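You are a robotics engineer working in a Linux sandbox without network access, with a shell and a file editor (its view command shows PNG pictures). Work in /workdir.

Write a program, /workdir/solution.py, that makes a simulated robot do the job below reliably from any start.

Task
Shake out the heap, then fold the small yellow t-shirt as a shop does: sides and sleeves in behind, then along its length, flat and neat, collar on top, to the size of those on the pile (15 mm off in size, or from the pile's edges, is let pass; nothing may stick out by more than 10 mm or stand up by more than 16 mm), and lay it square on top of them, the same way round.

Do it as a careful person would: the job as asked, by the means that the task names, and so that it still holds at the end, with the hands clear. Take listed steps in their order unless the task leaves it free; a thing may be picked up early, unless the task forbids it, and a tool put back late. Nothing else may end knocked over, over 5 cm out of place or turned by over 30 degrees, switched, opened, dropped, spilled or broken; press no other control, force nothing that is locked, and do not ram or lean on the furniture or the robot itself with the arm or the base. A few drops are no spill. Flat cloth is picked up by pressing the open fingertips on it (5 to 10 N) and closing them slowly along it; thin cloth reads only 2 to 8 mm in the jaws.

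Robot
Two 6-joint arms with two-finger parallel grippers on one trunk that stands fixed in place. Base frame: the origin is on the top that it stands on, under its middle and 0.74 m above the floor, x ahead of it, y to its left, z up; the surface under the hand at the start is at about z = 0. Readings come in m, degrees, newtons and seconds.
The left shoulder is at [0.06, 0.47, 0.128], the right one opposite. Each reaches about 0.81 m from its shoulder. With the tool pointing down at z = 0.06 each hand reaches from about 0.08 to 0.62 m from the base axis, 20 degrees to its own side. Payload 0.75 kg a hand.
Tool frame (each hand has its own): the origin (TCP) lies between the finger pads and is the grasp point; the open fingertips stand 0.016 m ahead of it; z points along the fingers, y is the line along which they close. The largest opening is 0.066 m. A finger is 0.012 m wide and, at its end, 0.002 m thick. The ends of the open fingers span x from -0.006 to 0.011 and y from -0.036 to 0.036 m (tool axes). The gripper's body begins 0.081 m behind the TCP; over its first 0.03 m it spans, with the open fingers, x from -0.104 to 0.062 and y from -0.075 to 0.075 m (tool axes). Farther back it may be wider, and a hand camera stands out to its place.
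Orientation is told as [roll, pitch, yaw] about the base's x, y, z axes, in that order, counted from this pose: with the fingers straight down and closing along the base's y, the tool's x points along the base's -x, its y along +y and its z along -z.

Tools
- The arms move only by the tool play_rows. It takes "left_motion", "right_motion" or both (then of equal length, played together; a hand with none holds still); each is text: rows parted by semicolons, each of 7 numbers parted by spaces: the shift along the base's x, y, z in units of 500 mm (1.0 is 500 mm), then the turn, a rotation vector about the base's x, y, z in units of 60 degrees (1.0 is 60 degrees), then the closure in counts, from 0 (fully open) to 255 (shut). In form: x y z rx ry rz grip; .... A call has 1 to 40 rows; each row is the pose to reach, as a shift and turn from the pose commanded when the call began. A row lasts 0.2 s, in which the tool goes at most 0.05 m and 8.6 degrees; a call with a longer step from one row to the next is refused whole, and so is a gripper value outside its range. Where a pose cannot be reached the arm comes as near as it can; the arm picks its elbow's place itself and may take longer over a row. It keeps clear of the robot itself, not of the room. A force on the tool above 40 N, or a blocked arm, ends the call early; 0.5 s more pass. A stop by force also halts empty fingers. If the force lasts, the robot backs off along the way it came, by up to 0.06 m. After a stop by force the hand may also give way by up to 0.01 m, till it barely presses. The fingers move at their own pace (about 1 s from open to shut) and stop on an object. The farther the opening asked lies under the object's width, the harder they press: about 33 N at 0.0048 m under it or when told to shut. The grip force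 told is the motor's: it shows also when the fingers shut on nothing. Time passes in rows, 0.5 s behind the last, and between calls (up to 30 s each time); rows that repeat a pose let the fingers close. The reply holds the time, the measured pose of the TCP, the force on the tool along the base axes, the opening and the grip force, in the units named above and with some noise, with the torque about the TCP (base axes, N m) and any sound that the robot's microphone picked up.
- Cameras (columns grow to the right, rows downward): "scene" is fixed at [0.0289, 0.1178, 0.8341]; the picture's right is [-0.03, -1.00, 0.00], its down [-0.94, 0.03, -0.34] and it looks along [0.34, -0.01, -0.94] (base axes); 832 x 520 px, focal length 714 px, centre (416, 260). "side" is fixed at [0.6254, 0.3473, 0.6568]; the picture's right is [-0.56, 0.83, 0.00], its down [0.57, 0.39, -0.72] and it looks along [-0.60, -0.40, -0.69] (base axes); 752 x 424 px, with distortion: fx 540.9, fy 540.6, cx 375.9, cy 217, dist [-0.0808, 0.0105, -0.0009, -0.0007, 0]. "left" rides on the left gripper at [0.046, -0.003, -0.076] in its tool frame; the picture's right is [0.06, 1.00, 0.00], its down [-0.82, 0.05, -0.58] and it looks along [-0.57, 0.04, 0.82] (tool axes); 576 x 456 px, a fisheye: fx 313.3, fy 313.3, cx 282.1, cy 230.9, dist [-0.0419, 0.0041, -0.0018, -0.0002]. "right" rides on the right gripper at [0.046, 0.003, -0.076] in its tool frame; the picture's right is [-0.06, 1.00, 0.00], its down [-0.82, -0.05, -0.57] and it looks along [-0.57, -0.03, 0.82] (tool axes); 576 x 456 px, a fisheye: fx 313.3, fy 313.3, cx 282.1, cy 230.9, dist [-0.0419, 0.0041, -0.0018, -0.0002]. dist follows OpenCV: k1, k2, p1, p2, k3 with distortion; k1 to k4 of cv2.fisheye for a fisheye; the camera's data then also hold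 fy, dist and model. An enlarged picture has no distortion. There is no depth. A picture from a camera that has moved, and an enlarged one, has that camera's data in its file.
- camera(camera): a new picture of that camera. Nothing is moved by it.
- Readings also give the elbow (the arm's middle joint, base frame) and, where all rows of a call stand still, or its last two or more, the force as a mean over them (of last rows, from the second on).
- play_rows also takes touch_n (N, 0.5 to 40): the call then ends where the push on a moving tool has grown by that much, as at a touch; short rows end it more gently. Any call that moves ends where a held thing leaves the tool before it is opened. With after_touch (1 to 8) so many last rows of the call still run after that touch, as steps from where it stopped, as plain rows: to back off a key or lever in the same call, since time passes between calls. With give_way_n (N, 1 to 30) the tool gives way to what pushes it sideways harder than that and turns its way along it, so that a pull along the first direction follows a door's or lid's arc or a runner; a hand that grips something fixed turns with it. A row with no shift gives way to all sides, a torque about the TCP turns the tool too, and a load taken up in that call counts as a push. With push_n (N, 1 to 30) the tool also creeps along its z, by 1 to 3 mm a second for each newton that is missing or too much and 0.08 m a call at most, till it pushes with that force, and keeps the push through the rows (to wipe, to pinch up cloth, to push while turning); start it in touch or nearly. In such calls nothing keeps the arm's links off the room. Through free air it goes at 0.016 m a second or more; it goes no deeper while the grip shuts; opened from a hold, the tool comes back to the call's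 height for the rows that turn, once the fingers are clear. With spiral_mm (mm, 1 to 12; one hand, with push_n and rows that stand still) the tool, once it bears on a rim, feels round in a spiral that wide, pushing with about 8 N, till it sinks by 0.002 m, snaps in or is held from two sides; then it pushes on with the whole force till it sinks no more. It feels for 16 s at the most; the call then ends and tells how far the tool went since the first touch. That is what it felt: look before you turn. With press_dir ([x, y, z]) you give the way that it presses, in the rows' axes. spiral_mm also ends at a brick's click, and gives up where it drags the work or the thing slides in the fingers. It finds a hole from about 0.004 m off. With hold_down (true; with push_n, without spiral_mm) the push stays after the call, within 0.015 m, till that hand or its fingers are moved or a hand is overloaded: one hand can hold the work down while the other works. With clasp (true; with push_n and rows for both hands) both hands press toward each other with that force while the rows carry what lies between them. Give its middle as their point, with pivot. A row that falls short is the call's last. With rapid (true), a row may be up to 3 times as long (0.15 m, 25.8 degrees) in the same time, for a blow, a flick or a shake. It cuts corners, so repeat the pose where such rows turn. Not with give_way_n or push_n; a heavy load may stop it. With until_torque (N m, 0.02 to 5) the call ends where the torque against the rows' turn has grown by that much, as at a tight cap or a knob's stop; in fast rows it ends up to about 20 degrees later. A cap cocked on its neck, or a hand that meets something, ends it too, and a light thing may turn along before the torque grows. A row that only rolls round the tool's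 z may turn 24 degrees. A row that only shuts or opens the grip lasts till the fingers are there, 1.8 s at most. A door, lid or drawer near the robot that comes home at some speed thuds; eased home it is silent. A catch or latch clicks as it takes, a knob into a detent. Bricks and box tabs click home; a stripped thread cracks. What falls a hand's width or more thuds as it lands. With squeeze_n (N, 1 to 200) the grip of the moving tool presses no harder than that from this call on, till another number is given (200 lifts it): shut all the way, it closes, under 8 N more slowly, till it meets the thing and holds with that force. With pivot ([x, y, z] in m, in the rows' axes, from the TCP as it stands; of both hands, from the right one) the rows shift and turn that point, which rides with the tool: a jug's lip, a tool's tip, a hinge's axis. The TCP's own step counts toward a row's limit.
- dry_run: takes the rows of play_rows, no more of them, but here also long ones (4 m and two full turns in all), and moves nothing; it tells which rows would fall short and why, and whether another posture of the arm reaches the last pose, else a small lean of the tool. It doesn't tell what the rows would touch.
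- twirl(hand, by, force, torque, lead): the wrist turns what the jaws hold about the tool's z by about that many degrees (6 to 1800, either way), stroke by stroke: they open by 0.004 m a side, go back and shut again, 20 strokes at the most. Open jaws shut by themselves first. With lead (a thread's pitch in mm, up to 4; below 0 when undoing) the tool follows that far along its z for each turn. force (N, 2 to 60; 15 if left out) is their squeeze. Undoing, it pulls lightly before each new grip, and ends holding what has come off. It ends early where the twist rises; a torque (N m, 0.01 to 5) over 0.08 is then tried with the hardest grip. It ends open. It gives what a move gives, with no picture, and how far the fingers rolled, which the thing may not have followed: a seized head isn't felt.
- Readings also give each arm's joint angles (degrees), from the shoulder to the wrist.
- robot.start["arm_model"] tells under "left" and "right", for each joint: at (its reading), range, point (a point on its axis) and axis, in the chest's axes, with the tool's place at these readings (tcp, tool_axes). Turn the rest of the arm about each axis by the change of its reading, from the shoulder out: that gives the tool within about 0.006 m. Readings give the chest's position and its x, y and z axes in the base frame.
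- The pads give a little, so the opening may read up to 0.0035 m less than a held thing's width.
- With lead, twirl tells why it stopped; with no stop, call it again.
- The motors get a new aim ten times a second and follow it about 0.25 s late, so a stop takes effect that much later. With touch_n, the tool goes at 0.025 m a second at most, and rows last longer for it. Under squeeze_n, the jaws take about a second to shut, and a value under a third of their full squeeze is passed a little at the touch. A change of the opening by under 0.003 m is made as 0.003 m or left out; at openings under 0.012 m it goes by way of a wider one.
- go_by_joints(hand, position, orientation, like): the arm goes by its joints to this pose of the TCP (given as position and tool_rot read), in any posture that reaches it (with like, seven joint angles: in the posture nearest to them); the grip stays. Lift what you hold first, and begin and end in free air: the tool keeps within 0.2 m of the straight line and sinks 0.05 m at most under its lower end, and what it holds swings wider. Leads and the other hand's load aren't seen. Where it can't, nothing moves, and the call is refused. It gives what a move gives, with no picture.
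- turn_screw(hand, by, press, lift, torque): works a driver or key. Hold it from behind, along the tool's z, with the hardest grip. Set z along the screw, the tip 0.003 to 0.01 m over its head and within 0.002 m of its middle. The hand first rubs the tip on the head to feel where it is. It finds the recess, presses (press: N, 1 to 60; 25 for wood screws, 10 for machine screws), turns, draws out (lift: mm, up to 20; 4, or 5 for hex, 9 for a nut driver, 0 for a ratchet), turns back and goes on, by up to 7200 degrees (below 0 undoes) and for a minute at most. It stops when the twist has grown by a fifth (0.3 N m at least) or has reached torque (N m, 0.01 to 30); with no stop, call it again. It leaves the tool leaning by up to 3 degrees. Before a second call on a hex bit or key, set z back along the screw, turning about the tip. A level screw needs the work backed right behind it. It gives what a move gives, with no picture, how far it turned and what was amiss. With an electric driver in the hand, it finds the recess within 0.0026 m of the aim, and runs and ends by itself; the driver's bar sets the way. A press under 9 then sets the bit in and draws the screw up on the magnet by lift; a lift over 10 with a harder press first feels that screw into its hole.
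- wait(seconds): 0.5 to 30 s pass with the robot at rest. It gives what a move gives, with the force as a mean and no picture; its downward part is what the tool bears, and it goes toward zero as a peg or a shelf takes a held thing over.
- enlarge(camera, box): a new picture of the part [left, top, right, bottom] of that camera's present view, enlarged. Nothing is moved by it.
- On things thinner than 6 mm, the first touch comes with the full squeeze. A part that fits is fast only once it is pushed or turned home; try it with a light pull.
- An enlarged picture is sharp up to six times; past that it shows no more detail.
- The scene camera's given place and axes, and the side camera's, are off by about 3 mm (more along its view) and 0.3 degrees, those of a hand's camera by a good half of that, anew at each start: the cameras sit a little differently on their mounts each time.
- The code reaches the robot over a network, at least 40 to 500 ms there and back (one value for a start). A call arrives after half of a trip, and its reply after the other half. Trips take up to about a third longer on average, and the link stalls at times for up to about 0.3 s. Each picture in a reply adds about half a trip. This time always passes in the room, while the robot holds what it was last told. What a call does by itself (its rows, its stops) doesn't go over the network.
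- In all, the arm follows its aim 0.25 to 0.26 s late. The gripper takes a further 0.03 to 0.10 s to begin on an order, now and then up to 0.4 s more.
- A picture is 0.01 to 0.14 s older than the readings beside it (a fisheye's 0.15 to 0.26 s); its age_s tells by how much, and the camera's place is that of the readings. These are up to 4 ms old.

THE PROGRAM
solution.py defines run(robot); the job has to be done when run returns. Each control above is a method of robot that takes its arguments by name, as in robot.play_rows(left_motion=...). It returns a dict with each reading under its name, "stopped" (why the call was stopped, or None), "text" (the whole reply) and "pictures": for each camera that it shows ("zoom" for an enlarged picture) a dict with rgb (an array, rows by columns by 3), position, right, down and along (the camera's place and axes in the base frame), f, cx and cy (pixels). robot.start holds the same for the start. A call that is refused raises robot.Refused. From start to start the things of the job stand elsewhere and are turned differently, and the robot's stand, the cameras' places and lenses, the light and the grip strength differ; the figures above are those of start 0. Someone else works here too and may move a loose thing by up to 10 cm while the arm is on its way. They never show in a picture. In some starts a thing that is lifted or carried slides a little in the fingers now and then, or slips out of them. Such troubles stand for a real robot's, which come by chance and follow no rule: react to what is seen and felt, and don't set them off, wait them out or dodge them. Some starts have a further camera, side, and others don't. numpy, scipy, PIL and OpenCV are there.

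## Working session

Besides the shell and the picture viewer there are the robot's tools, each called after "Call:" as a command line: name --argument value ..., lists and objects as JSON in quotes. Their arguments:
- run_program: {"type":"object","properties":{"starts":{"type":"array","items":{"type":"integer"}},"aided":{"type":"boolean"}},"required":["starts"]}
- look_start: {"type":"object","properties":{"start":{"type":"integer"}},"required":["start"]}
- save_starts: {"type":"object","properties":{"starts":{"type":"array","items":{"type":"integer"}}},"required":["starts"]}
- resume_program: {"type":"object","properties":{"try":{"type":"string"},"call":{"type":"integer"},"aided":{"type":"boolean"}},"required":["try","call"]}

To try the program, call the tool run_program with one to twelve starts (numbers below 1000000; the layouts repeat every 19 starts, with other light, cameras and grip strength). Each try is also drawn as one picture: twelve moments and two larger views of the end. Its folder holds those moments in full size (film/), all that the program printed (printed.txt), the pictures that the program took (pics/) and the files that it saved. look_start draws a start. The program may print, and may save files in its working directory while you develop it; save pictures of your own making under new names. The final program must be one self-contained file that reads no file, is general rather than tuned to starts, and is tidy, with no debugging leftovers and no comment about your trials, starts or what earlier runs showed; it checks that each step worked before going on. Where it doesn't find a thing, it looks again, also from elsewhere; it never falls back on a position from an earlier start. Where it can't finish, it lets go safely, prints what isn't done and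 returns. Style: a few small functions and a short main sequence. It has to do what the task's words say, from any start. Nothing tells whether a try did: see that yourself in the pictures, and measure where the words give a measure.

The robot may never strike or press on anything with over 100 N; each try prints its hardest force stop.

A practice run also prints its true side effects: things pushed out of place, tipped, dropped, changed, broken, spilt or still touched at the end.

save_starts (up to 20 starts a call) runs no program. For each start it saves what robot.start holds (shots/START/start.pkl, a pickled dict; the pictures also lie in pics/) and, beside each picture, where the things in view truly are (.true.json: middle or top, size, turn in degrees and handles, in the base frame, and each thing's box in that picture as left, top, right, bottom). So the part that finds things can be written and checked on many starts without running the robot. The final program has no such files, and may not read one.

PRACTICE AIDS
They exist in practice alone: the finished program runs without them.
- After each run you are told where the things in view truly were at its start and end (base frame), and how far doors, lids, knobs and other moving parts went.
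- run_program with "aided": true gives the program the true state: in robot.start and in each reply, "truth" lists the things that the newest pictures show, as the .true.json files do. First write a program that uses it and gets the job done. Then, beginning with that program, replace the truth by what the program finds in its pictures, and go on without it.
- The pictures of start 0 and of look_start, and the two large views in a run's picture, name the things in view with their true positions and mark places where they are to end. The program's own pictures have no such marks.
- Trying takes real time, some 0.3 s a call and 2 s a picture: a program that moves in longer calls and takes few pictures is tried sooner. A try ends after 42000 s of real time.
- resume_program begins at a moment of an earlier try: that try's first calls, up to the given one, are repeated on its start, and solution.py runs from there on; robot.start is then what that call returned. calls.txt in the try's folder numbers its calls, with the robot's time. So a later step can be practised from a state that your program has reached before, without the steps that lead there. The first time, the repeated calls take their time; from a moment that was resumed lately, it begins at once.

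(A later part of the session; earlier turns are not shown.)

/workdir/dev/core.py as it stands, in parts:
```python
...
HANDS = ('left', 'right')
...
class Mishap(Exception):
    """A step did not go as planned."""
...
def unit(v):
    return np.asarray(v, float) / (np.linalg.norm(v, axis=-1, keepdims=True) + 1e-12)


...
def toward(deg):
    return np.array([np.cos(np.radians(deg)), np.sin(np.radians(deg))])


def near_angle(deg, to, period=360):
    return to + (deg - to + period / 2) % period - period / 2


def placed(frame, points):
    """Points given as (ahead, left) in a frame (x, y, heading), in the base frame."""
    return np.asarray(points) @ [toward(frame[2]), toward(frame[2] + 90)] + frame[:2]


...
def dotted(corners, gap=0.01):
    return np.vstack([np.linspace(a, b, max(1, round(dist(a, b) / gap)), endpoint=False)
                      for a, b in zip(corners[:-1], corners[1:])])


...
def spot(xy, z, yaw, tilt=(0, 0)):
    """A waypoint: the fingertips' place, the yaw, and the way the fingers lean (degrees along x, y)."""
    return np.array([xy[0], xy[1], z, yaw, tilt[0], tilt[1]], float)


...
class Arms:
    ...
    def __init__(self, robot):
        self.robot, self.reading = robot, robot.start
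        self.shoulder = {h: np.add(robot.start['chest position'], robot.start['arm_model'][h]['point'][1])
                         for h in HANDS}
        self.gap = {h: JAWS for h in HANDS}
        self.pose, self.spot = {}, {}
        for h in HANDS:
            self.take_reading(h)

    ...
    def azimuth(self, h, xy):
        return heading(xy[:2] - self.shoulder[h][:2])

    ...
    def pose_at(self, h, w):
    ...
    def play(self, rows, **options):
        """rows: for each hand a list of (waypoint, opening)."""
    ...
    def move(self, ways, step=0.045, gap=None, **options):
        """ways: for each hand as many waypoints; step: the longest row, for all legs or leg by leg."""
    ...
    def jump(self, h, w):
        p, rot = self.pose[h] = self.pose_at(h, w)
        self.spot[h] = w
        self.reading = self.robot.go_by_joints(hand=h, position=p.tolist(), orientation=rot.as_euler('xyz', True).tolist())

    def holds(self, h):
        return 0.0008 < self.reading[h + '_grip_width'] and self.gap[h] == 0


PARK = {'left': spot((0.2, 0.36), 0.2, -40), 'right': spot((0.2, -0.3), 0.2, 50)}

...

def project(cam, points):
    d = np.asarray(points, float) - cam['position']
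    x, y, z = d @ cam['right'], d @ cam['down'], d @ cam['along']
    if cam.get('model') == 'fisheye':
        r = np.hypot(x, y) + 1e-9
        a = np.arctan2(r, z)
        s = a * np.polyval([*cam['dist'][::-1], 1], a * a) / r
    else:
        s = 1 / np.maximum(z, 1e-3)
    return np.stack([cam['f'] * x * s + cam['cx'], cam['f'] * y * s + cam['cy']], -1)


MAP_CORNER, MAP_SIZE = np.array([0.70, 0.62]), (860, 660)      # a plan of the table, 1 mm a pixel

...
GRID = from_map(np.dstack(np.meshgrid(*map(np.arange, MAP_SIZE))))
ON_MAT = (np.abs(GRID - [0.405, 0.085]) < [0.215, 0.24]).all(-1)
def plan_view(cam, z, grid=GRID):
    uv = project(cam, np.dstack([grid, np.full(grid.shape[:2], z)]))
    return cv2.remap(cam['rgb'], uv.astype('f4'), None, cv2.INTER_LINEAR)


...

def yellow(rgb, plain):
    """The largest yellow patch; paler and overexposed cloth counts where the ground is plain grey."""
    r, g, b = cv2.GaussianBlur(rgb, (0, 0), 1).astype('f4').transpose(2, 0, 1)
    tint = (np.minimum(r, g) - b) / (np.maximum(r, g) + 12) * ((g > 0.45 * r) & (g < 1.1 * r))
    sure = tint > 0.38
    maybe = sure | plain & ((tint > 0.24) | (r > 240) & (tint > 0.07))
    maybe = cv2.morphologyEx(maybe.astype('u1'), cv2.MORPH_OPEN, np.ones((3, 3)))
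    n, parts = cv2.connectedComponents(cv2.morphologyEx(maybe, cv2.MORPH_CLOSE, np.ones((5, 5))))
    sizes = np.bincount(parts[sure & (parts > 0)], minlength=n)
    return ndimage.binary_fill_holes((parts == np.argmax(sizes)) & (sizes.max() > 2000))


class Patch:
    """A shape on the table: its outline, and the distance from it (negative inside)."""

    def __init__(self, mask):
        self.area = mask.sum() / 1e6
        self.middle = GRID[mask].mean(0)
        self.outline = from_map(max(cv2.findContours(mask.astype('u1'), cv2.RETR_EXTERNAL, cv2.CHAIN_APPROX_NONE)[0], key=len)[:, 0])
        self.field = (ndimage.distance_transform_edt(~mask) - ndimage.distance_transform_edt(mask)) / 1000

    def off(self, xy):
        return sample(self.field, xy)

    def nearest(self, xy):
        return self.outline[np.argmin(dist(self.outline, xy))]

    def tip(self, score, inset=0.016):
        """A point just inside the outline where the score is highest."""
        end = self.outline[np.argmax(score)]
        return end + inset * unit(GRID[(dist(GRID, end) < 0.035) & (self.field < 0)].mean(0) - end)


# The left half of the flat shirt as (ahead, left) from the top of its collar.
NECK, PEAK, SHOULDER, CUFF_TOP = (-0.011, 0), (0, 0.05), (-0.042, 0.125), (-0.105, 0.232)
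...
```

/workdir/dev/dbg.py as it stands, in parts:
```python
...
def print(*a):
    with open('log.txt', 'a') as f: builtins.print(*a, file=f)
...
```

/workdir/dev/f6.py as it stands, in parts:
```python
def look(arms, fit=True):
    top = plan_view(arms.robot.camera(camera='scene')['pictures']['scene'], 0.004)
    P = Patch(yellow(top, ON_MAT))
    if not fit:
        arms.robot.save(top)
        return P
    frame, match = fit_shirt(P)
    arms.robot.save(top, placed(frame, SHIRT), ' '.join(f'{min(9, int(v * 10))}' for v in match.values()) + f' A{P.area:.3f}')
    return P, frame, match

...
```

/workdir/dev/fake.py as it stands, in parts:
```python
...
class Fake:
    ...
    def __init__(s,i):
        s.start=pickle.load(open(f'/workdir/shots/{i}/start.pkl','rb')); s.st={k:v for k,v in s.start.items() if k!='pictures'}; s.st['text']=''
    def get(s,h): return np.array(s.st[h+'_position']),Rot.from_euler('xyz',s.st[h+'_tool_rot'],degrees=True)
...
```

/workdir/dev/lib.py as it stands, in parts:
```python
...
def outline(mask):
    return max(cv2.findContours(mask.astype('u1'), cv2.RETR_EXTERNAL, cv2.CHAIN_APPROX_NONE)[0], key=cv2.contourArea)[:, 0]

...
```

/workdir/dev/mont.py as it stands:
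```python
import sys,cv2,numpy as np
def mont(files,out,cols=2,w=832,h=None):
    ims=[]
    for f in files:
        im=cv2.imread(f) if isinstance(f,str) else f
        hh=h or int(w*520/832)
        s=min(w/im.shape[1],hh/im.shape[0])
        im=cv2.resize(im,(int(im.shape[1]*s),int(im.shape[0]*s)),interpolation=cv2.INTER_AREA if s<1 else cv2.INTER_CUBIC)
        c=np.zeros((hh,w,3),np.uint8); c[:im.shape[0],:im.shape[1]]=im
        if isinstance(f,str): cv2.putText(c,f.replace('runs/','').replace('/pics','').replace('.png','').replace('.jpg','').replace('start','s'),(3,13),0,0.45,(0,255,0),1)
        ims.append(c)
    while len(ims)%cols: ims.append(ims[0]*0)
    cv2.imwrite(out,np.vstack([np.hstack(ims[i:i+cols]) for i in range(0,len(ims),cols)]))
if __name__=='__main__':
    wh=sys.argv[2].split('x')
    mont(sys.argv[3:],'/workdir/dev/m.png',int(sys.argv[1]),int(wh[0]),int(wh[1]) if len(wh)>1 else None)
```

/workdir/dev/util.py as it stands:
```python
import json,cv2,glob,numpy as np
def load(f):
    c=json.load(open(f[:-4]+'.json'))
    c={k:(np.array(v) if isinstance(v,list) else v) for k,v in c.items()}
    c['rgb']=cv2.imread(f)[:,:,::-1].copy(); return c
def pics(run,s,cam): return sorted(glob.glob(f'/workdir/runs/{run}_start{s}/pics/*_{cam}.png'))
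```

View /workdir/dev/m.png

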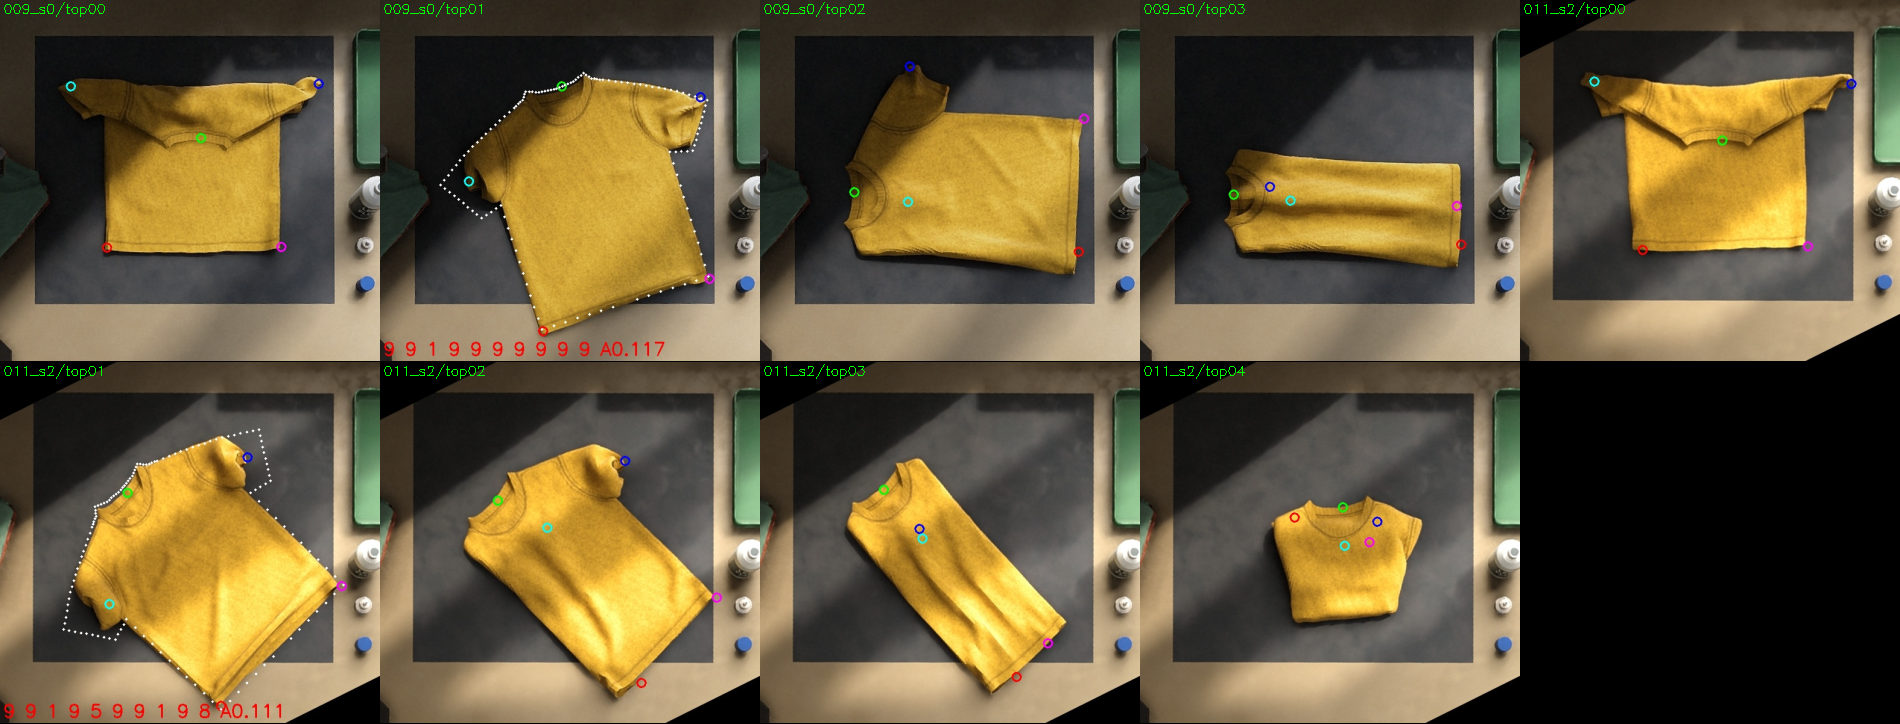

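```bash
cd /workdir && cat > dev/t5.py <<'E'
import sys,pickle,glob,json,cv2,numpy as np
sys.path.insert(0,'/workdir/dev')
import core as S
from mont import mont
PILES={}
def true_pile(i):
    for j in [i]+[k for k in range(19) if k==i%19]:
        for f in glob.glob(f'/workdir/shots/{j}/**/*.true.json',recursive=True):
            d=json.load(open(f)); d=d if isinstance(d,list) else d.get('things',d)
            for t in d:
                if t['name']=='folded green t-shirt': return np.array([*t['centre'][:2],t['yaw']+90])
if __name__=='__main__':
    ims=[]
    for i in sorted(int(d.split('/')[-1]) for d in glob.glob('shots/*')):
        cam=pickle.load(open(f'shots/{i}/start.pkl','rb'))['pictures']['scene']; p=true_pile(i)
        g=S.placed(p,np.dstack(np.meshgrid(np.arange(.15,-.15,-.0015),np.arange(.15,-.15,-.0015),indexing='ij')))
        im=S.plan_view(cam,.041,g)[:,:,::-1].copy(); im=(255*(im/255)**.6).astype('u1')
        cv2.putText(im,f'{i}',(2,14),0,.5,(0,0,255),1); ims.append(im); print(i,np.round(cam['position'],2),round(cam['f']),cam['rgb'].shape[:2],cam.get('model'),end=' | ')
    mont(ims,'dev/m.png',10,190,190)
E
python3 dev/t5.py
```

```text
0 [0.03 0.12 0.83] 714 (520, 832) None | 1 [0.11 0.12 0.88] 714 (520, 832) None | 2 [0.13 0.01 0.85] 714 (520, 832) None | 3 [0.17 0.13 0.88] 714 (520, 832) None | 4 [0.08 0.03 0.84] 714 (520, 832) None | 5 [ 0.11 -0.05  0.83] 714 (520, 832) None | 6 [-0.    0.19  0.87] 714 (520, 832) None | 7 [0.   0.12 0.82] 714 (520, 832) None | 8 [0.08 0.03 0.84] 714 (520, 832) None | 9 [-0.01  0.05  0.82] 714 (520, 832) None | 10 [0.01 0.09 0.82] 714 (520, 832) None | 11 [0.11 0.22 0.85] 714 (520, 832) None | 12 [0.   0.19 0.86] 714 (520, 832) None | 13 [0.06 0.13 0.85] 714 (520, 832) None | 14 [0.11 0.07 0.84] 714 (520, 832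) None | 15 [0.08 0.11 0.85] 714 (520, 832) None | 16 [0.03 0.16 0.83] 714 (520, 832) None | 17 [0.28 0.13 0.86] 714 (520, 832) None | 18 [-0.02  0.03  0.81] 714 (520, 832) None | 19 [-0.01  0.24  0.8 ] 714 (520, 832) None | 20 [0.1  0.05 0.84] 714 (520, 832) None | 21 [-0.03  0.06  0.81] 714 (520, 832) None | 100 [-0.03  0.13  0.81] 714 (520, 832) None | 101 [-0.1   0.12  1.16] 714 (520, 832) None | 102 [-0.    0.07  0.83] 714 (520, 832) None | 1003 [0.09 0.03 0.84] 711 (520, 832) None | 1004 [0.03 0.2  0.83] 714 (520, 832) None | 1005 [-0.01  0.07  0.82] 714 (520, 832) None | 5006 [0.04 0.02 0.83] 714 (520, 832) None | 5007 [0.08 0.05 0.84] 714 (520, 832) None | 5008 [0.06 0.2  0.89] 714 (520, 832) None | 77009 [0.49 0.18 0.81] 714 (520, 832) None | 77010 [0.13 0.03 0.87] 714 (520, 832) None | 77011 [ 0.03 -0.01  0.82] 714 (520, 832) None | 300012 [0.18 0.06 0.86] 714 (520, 832) None | 300013 [-0.05  0.17  0.85] 714 (520, 832) None | 900014 [-0.02  0.07  0.86] 714 (520, 832) None | 900015 [0.09 0.19 0.86] 714 (520, 832) None | 900016 [ 0.06 -0.05  0.82] 714 (520, 832) None | 
```

View /workdir/dev/m.png

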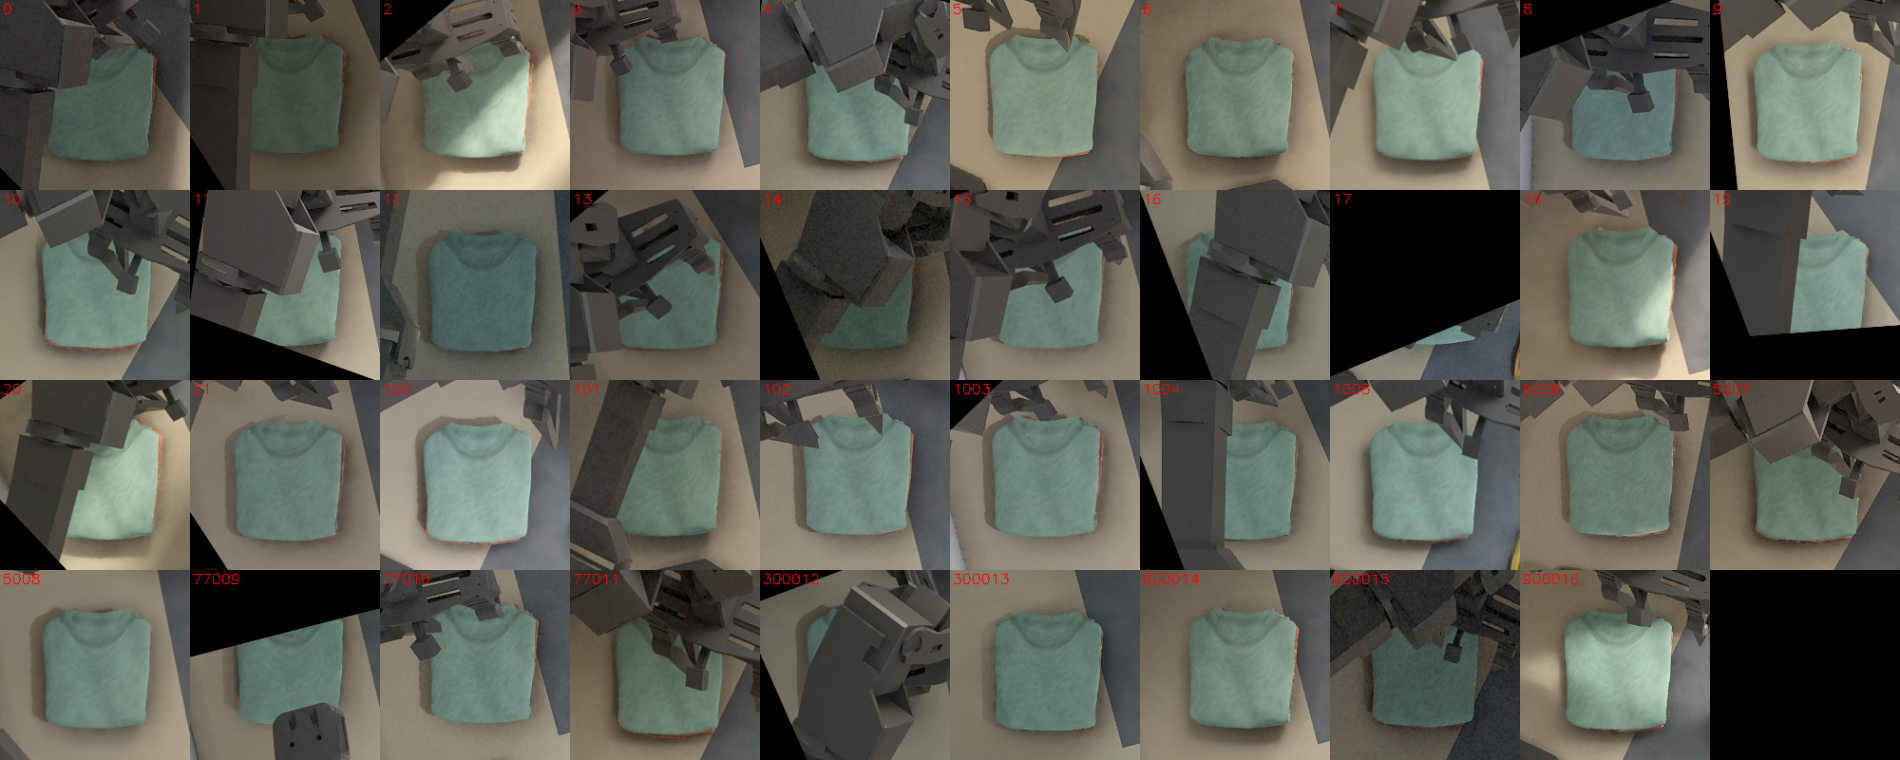

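```bash
cd /workdir && cat > dev/t6.py <<'E'
from t5 import *
def green(rgb):
    r,g,b=cv2.GaussianBlur(rgb,(0,0),1.5).astype('f4').transpose(2,0,1)
    return (g-0.65*r-0.35*b)/(g+6)
acc=[];ims=[]
for i in [5,6,9,12,18,21,100,1003,5006,5008,300013,900014,900016,1,2,8,14,900015,7,1005]:
    cam=pickle.load(open(f'shots/{i}/start.pkl','rb'))['pictures']['scene']; p=true_pile(i)
    g=S.placed(p,np.dstack(np.meshgrid(np.arange(.15,-.15,-.001),np.arange(.15,-.15,-.001),indexing='ij')))
    im=S.plan_view(cam,.03,g); t=green(im); print(i,im[150:220,110:190].mean((0,1)).round(),np.percentile(t[120:230,80:220],[2,50]).round(2),np.percentile(t[270:],[50,98]).round(2))
    acc.append(t>.09); ims.append(np.dstack([np.clip(t*1000,0,255).astype('u1')]*3))
m=np.mean(acc[:13],0); ims[-1]=np.dstack([(m*255).astype('u1')]*3)
c=max(cv2.findContours((m>.5).astype('u1'),0,1)[0],key=len)
print([(150-y,150-x) for x,y in cv2.approxPolyDP(c,1.3,True)[:,0].tolist()])
mont(ims,'dev/m.png',10,190,190)
E
python3 dev/t6.py
```

```text
5 [ 81. 103.  81.] [0.19 0.2 ] [-0.01  0.02]
6 [68. 87. 69.] [0.18 0.2 ] [-0.03 -0.01]
9 [ 97. 125. 103.] [0.18 0.2 ] [-0.01  0.03]
12 [33. 54. 50.] [0.23 0.25] [0.06 0.08]
18 [77. 98. 82.] [0.13 0.19] [-0.03 -0.01]
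21 [55. 78. 71.] [0.19 0.2 ] [-0.01  0.  ]
100 [ 98. 131. 120.] [0.17 0.19] [-0.    0.02]
1003 [64. 90. 81.] [0.2  0.21] [0.   0.01]
5006 [57. 77. 65.] [0.19 0.21] [-0.02  0.02]
5008 [63. 89. 77.] [0.2  0.22] [0.   0.01]
300013 [51. 76. 65.] [0.23 0.25] [0.04 0.05]
900014 [68. 93. 78.] [0.19 0.21] [-0.    0.01]
900016 [105. 138. 114.] [0.18 0.2 ] [0.01 0.05]
1 [26. 35. 26.] [-0.03  0.22] [-0.01  0.02]
2 [105. 127. 103.] [-0.02  0.18] [-0.02 -0.01]
8 [45. 65. 61.] [-0.03  0.2 ] [0.   0.02]
14 [21. 25. 21.] [-0.05  0.05] [0.02 0.06]
900015 [28. 43. 38.] [0.03 0.23] [0.01 0.07]
7 [ 94. 122. 101.] [0.18 0.2 ] [-0.    0.03]
1005 [ 80. 114. 102.] [0.2  0.22] [0.03 0.07]
[(77, 73), (69, 81), (53, 87), (17, 86), (-18, 82), (-74, 83), (-80, 81), (-89, 71), (-93, 63), (-98, 11), (-98, -24), (-90, -69), (-87, -74), (-79, -79), (-65, -77), (-50, -80), (-20, -82), (-8, -85), (-1, -83), (51, -83), (65, -86), (71, -85), (82, -73), (87, -54), (93, -46), (89, -33), (87, -16), (89, -7), (87, -6), (90, 11), (90, 29), (94, 46), (87, 53)]
```

View /workdir/dev/m.png

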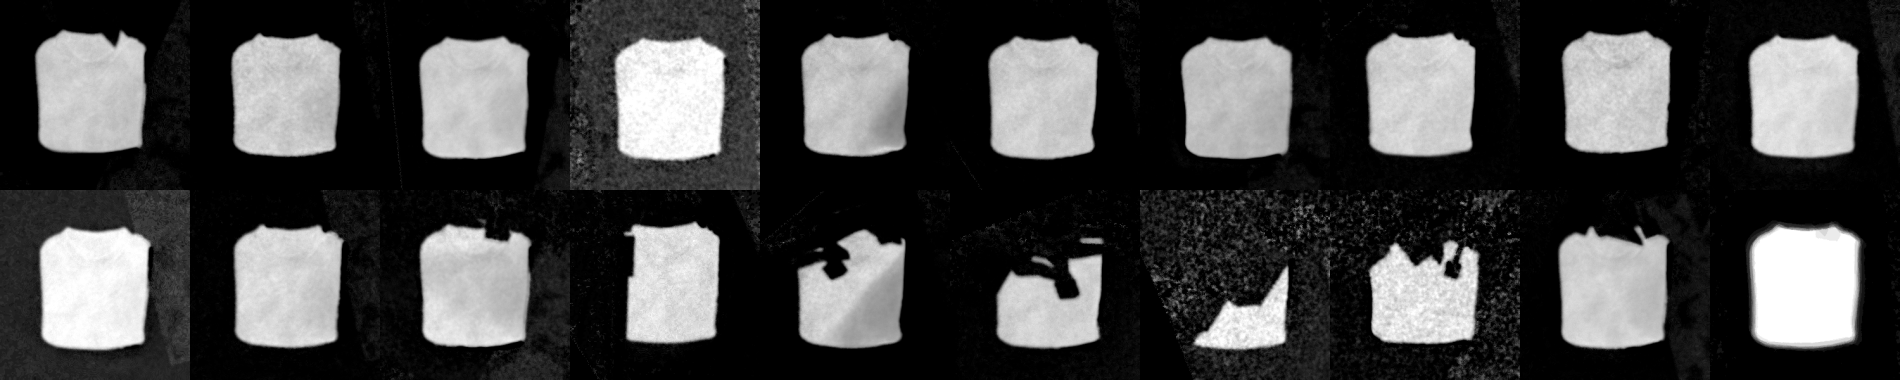

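```bash
cd /workdir && cp dev/core.py dev/core_v1.py && python3 - <<'E'
s=open('dev/core.py').read()
s=s[:s.index("PARK = {")]
s+='''PARK = {'left': spot((0.28, 0.47), 0.2, 0), 'right': spot((0.2, -0.3), 0.2, 50)}


def raised(w, z):
    return spot(w, z, w[3], w[4:])


def park(arms, hands=HANDS):
    arms.move({h: [raised(arms.spot[h], max(0.13, arms.spot[h][2])), PARK[h]] for h in hands})
    for h in hands:
        arms.jump(h, PARK[h])


def let_go(arms, hands=HANDS, gap=0.04):
    arms.play({h: [(arms.spot[h], gap)] for h in hands})


def level(arms, h, w):
    """The waypoint, leant and if need be turned so that both fingertips meet the table together."""
    def uneven(choice):
        return abs(arms.pose_at(h, choice)[1].apply([0, 1, 0])[2])
    swing = near_angle(arms.azimuth(h, w), w[3], 180) - w[3]
    choices = [spot(w, w[2], yaw, w[4:] + lean * toward(yaw)) for yaw in w[3] + swing * np.linspace(0, 1, 7)
               for lean in sorted(range(-35, 36, 5), key=abs)]
    return next((c for c in choices if uneven(c) < 0.06), w)


def pinch(arms, spots, gap=0.04):
    """Press the open fingertips on the cloth and shut them."""
    spots = {h: level(arms, h, raised(w, w[2] + 0.003)) for h, w in spots.items()}
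    arms.move({h: [raised(w, 0.13), raised(w, w[2] + 0.03), w] for h, w in spots.items()}, [0.048, 0.045, 0.015], gap)
    for _ in range(3):
        arms.play({h: [(w, arms.gap[h])] * 2 + [(w, 0)] for h, w in spots.items()}, push_n=6)
        if not arms.reading['stopped']:
            break
    if not all(map(arms.holds, spots)):
        raise Mishap('the fingers caught no cloth')


def posed(hold, frame, z=0, shift=(0, 0), tilt=(0, 0)):
    """The hands' waypoints for a hold, which gives them within a frame."""
    return {h: spot(placed(frame, w[:2] + shift), z, w[3] + frame[2], placed((0, 0, frame[2]), w[4:] + tilt))
            for h, w in hold.items()}


def carry(arms, hold, stations, step=0.04, **options):
    arms.move({h: [posed(hold, *station)[h] for station in stations] for h in hold}, step, **options)
    if any(arms.gap[h] == 0 and not arms.holds(h) for h in hold):
        raise Mishap('the cloth slipped from the fingers')


# ---------------------------------------------------------------- seeing

'''
old=open('dev/core_v1.py').read()
s+=old[old.index('def project('):old.index('def yellow(')]
s+='''def largest(maybe, sure):
    maybe = cv2.morphologyEx(maybe.astype('u1'), cv2.MORPH_OPEN, np.ones((3, 3)))
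    n, parts = cv2.connectedComponents(cv2.morphologyEx(maybe, cv2.MORPH_CLOSE, np.ones((5, 5))))
    sizes = np.bincount(parts[sure & (parts > 0)], minlength=n)
    return ndimage.binary_fill_holes((parts == np.argmax(sizes)) & (sizes.max() > 2000))


def yellow(rgb):
    """The largest yellow patch; paler and overexposed cloth counts on the grey mat."""
    r, g, b = cv2.GaussianBlur(rgb, (0, 0), 1).astype('f4').transpose(2, 0, 1)
    tint = (np.minimum(r, g) - b) / (np.maximum(r, g) + 12) * ((g > 0.45 * r) & (g < 1.1 * r))
    return largest((tint > 0.38) | ON_MAT & ((tint > 0.24) | (r > 240) & (tint > 0.07)), tint > 0.38)


def green(rgb):
    r, g, b = cv2.GaussianBlur(rgb.astype('f4'), (0, 0), 2).transpose(2, 0, 1)
    tint = (g - 0.65 * r - 0.35 * b) / (g + 6)
    mask = (tint > np.median(tint[g > 0]) + 0.1) & (GRID[..., 1] > 0)
    return largest(mask, mask)


'''
s+=old[old.index('class Patch:'):old.index('# The left half of the flat shirt')]
s+='''class Pattern:
    """A symmetric outline, given by the named parts of its left half, in order from far to near."""

    def __init__(self, **half):
        half = {name: dotted(corners, 0.005 if name == 'collar' else 0.012) for name, corners in half.items()}
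        self.parts = {name: np.vstack([points, points * [1, -1]]) for name, points in half.items()}
        line = np.vstack(list(half.values()))
        beside = line + 0.022 * unit(np.gradient(line, axis=0)) @ [[0, -1], [1, 0]]
        self.points, self.around = (np.vstack([points, points * [1, -1]]) for points in (line, beside[::2]))

    def fit(self, patch, headings=range(-180, 180, 4)):
        """The frame in which the pattern best matches the patch, and how much of each part matches."""
        def misfit(angle):
            on, around = (placed((0, 0, angle), points) for points in (self.points, self.around))
            origins = np.vstack([patch.outline[::6] - anchor for anchor in (on[0], on[-1])])
            cost = (np.minimum(abs(patch.off(origins[:, None] + on)), 0.015).mean(1)
                    + np.clip(0.008 - patch.off(origins[:, None] + around), 0, 0.025).mean(1))
            return cost.min(), *origins[np.argmin(cost)], angle
        frame = optimize.least_squares(lambda f: patch.off(placed(f, self.points)), min(map(misfit, headings))[1:],
                                       loss='cauchy', f_scale=0.004, x_scale=[0.01, 0.01, 3]).x
        return frame, {name: np.mean(abs(patch.off(placed(frame, part))) < 0.01) for name, part in self.parts.items()}


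# The flat shirt as (ahead, left) from the top of its collar, and a folded one from its middle.
CUFF, ARMPIT, HEM = (-0.105, 0.232), (-0.168, 0.147), (-0.385, 0.145)
SHIRT = Pattern(collar=[(-0.011, 0), (-0.008, 0.03), (0, 0.05), (-0.012, 0.06), (-0.02, 0.077)],
                shoulders=[(-0.02, 0.077), (-0.042, 0.125), (-0.07, 0.18)],
                sleeves=[(-0.07, 0.18), CUFF, (-0.178, 0.184), ARMPIT], sides=[ARMPIT, HEM], hem=[HEM, (HEM[0], 0)])
BODY = Pattern(sides=[(-0.22, HEM[1]), HEM], hem=[HEM, (HEM[0], 0)])
FOLDED = Pattern(collar=[(0.089, 0), (0.09, 0.03), (0.094, 0.046), (0.087, 0.054), (0.08, 0.073), (0.068, 0.084)],
                 sides=[(0.068, 0.084), (0.053, 0.085), (-0.078, 0.08)],
                 fold=[(-0.078, 0.08), (-0.091, 0.066), (-0.098, 0.018), (-0.098, 0)])
'''
s=s.replace("MAP_CORNER, MAP_SIZE = np.array([0.70, 0.62]), (860, 660)","MAP_CORNER, MAP_SIZE = np.array([0.70, 0.65]), (900, 660)")
open('dev/core.py','w').write(s)
E
cat > dev/t7.py <<'E'
from t5 import *
from util import *
import time
for i in sorted(int(d.split('/')[-1]) for d in glob.glob('shots/*')):
    cam=pickle.load(open(f'shots/{i}/start.pkl','rb'))['pictures']['scene']; p=true_pile(i)
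    m=S.green(S.plan_view(cam,.03))
    if m.sum()<22000: continue
    t=time.time(); P=S.Patch(m); f,k=S.FOLDED.fit(P)
    print(i,round(P.area,4),np.round((f-p)*[1000,1000,1],1),{a:round(b,2) for a,b in k.items()},round(time.time()-t,1))
for s,n in [(0,2),(2,2),(7,2),(4,4),(11,4),(0,4),(1,4),(5,5),(6,4),(2,3)]:
    cam=load(pics('008',s,'scene')[n+(pics('008',s,'scene')[0].endswith('000_scene.png'))]); P=S.Patch(S.yellow(S.plan_view(cam,.004)))
    t=time.time(); f,k=S.SHIRT.fit(P); g,l=S.BODY.fit(P,range(-24,25,4))
    print(s,n,round(P.area,3),f.round(2),np.round(list(k.values()),2),g.round(3),np.round(list(l.values()),2),round(time.time()-t,1))
E
python3 dev/t7.py | sed 's/np.float64//g'
```

```text
0 0.0241 [-12.5   5.9 178.4] {'collar': (1.0), 'sides': (0.88), 'fold': (0.5)} 0.1
1 0.0252 [ 2.7 -3.9  1.4] {'collar': (0.94), 'sides': (0.5), 'fold': (0.93)} 0.1
2 0.0241 [ -6.7   7.8 178.9] {'collar': (1.0), 'sides': (0.92), 'fold': (0.36)} 0.2
3 0.0289 [-0.7 -4.8 -0.6] {'collar': (1.0), 'sides': (0.96), 'fold': (1.0)} 0.2
5 0.0303 [ 3.9  9.4 -0.1] {'collar': (1.0), 'sides': (1.0), 'fold': (1.0)} 0.1
6 0.0301 [ 1.1 -1.3 -0.4] {'collar': (1.0), 'sides': (1.0), 'fold': (1.0)} 0.1
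7 0.0286 [ -7.8   4.7 182.1] {'collar': (1.0), 'sides': (1.0), 'fold': (0.93)} 0.2
9 0.0299 [-3.1  0.9  1. ] {'collar': (1.0), 'sides': (1.0), 'fold': (1.0)} 0.2
10 0.0234 [  -1.2   -1.4 -178.1] {'collar': (1.0), 'sides': (0.96), 'fold': (0.29)} 0.2
12 0.0299 [-4.9 -7.3  0.4] {'collar': (1.0), 'sides': (1.0), 'fold': (1.0)} 0.1
18 0.0297 [ 1.9 -1.   0.2] {'collar': (1.0), 'sides': (1.0), 'fold': (1.0)} 0.1
21 0.0299 [-1.3  3.7 -0.4] {'collar': (1.0), 'sides': (1.0), 'fold': (1.0)} 0.2
100 0.03 [-1.4 -4.7 -0. ] {'collar': (1.0), 'sides': (1.0), 'fold': (1.0)} 0.2
101 0.0255 [ -4.6  -1.2 180.6] {'collar': (1.0), 'sides': (0.67), 'fold': (0.57)} 0.1
102 0.0293 [8.9 1.6 0. ] {'collar': (1.0), 'sides': (0.96), 'fold': (1.0)} 0.2
1003 0.03 [3.8 5.8 0.4] {'collar': (1.0), 'sides': (1.0), 'fold': (1.0)} 0.2
1005 0.0285 [  -8.2    1.3 -179.1] {'collar': (1.0), 'sides': (0.92), 'fold': (0.64)} 0.1
5006 0.0299 [ 7.  -1.1  0.6] {'collar': (1.0), 'sides': (1.0), 'fold': (1.0)} 0.2
5008 0.0302 [-0.1  2.1  0.5] {'collar': (1.0), 'sides': (1.0), 'fold': (1.0)} 0.1
77009 0.0223 [-36.2  -0.4   9.8] {'collar': (0.86), 'sides': (0.75), 'fold': (0.0)} 0.2
77010 0.028 [ -2.6  -5.9 179.4] {'collar': (1.0), 'sides': (0.96), 'fold': (0.93)} 0.2
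300013 0.0301 [-3.   2.2 -0.6] {'collar': (1.0), 'sides': (1.0), 'fold': (1.0)} 0.2
900014 0.0298 [-1.4 -3.5 -0.9] {'collar': (1.0), 'sides': (1.0), 'fold': (1.0)} 0.2
900015 0.0222 [  -2.4   -0.2 -180.1] {'collar': (1.0), 'sides': (0.92), 'fold': (0.0)} 0.2
900016 0.0295 [ 0.1  0.4 -0.4] {'collar': (0.86), 'sides': (1.0), 'fold': (1.0)} 0.1
0 2 0.089 [0.65 0.07 0.31] [0.  0.  0.2 1.  1. ] [0.645 0.075 0.604] [1. 1.] 0.8
2 2 0.09 [0.65 0.07 2.  ] [0.   0.   0.37 1.   1.  ] [0.649 0.073 2.022] [1. 1.] 0.9
7 2 0.092 [0.64 0.08 2.56] [0.   0.   0.27 1.   1.  ] [0.638 0.078 2.681] [1. 1.] 0.8
4 4 0.085 [ 0.66  0.07 -2.87] [0.   0.   0.47 0.97 0.96] [ 0.657  0.065 -3.778] [1.   0.96] 0.8
11 4 0.088 [ 0.67  0.08 -1.56] [0.   0.11 0.53 0.92 0.92] [ 0.668  0.075 -1.827] [1.   0.92] 0.8
0 4 0.084 [ 3.4000e-01 -5.0000e-02 -1.3338e+02] [1.   1.   0.6  0.25 0.21] [ 0.649  0.167 19.129] [0.43 0.75] 0.8
1 4 0.081 [  0.33   0.2  139.88] [0.91 0.5  0.6  0.39 0.12] [  0.668   0.036 -11.041] [0.46 0.75] 0.8
5 5 0.077 [ 3.4000e-01 -3.0000e-02 -1.4587e+02] [1.   1.   0.57 0.44 0.  ] [0.689 0.101 5.248] [0.5  0.71] 0.7
6 4 0.069 [ 3.4000e-01  2.0000e-02 -1.5998e+02] [0.74 0.44 0.33 0.33 0.  ] [ 0.706  0.174 30.143] [0.64 0.83] 0.7
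2 3 0.054 [3.4000e-01 1.0000e-01 1.6575e+02] [0.88 0.33 0.03 0.17 0.  ] [0.737 0.013 0.781] [0.43 0.79] 0.5
```

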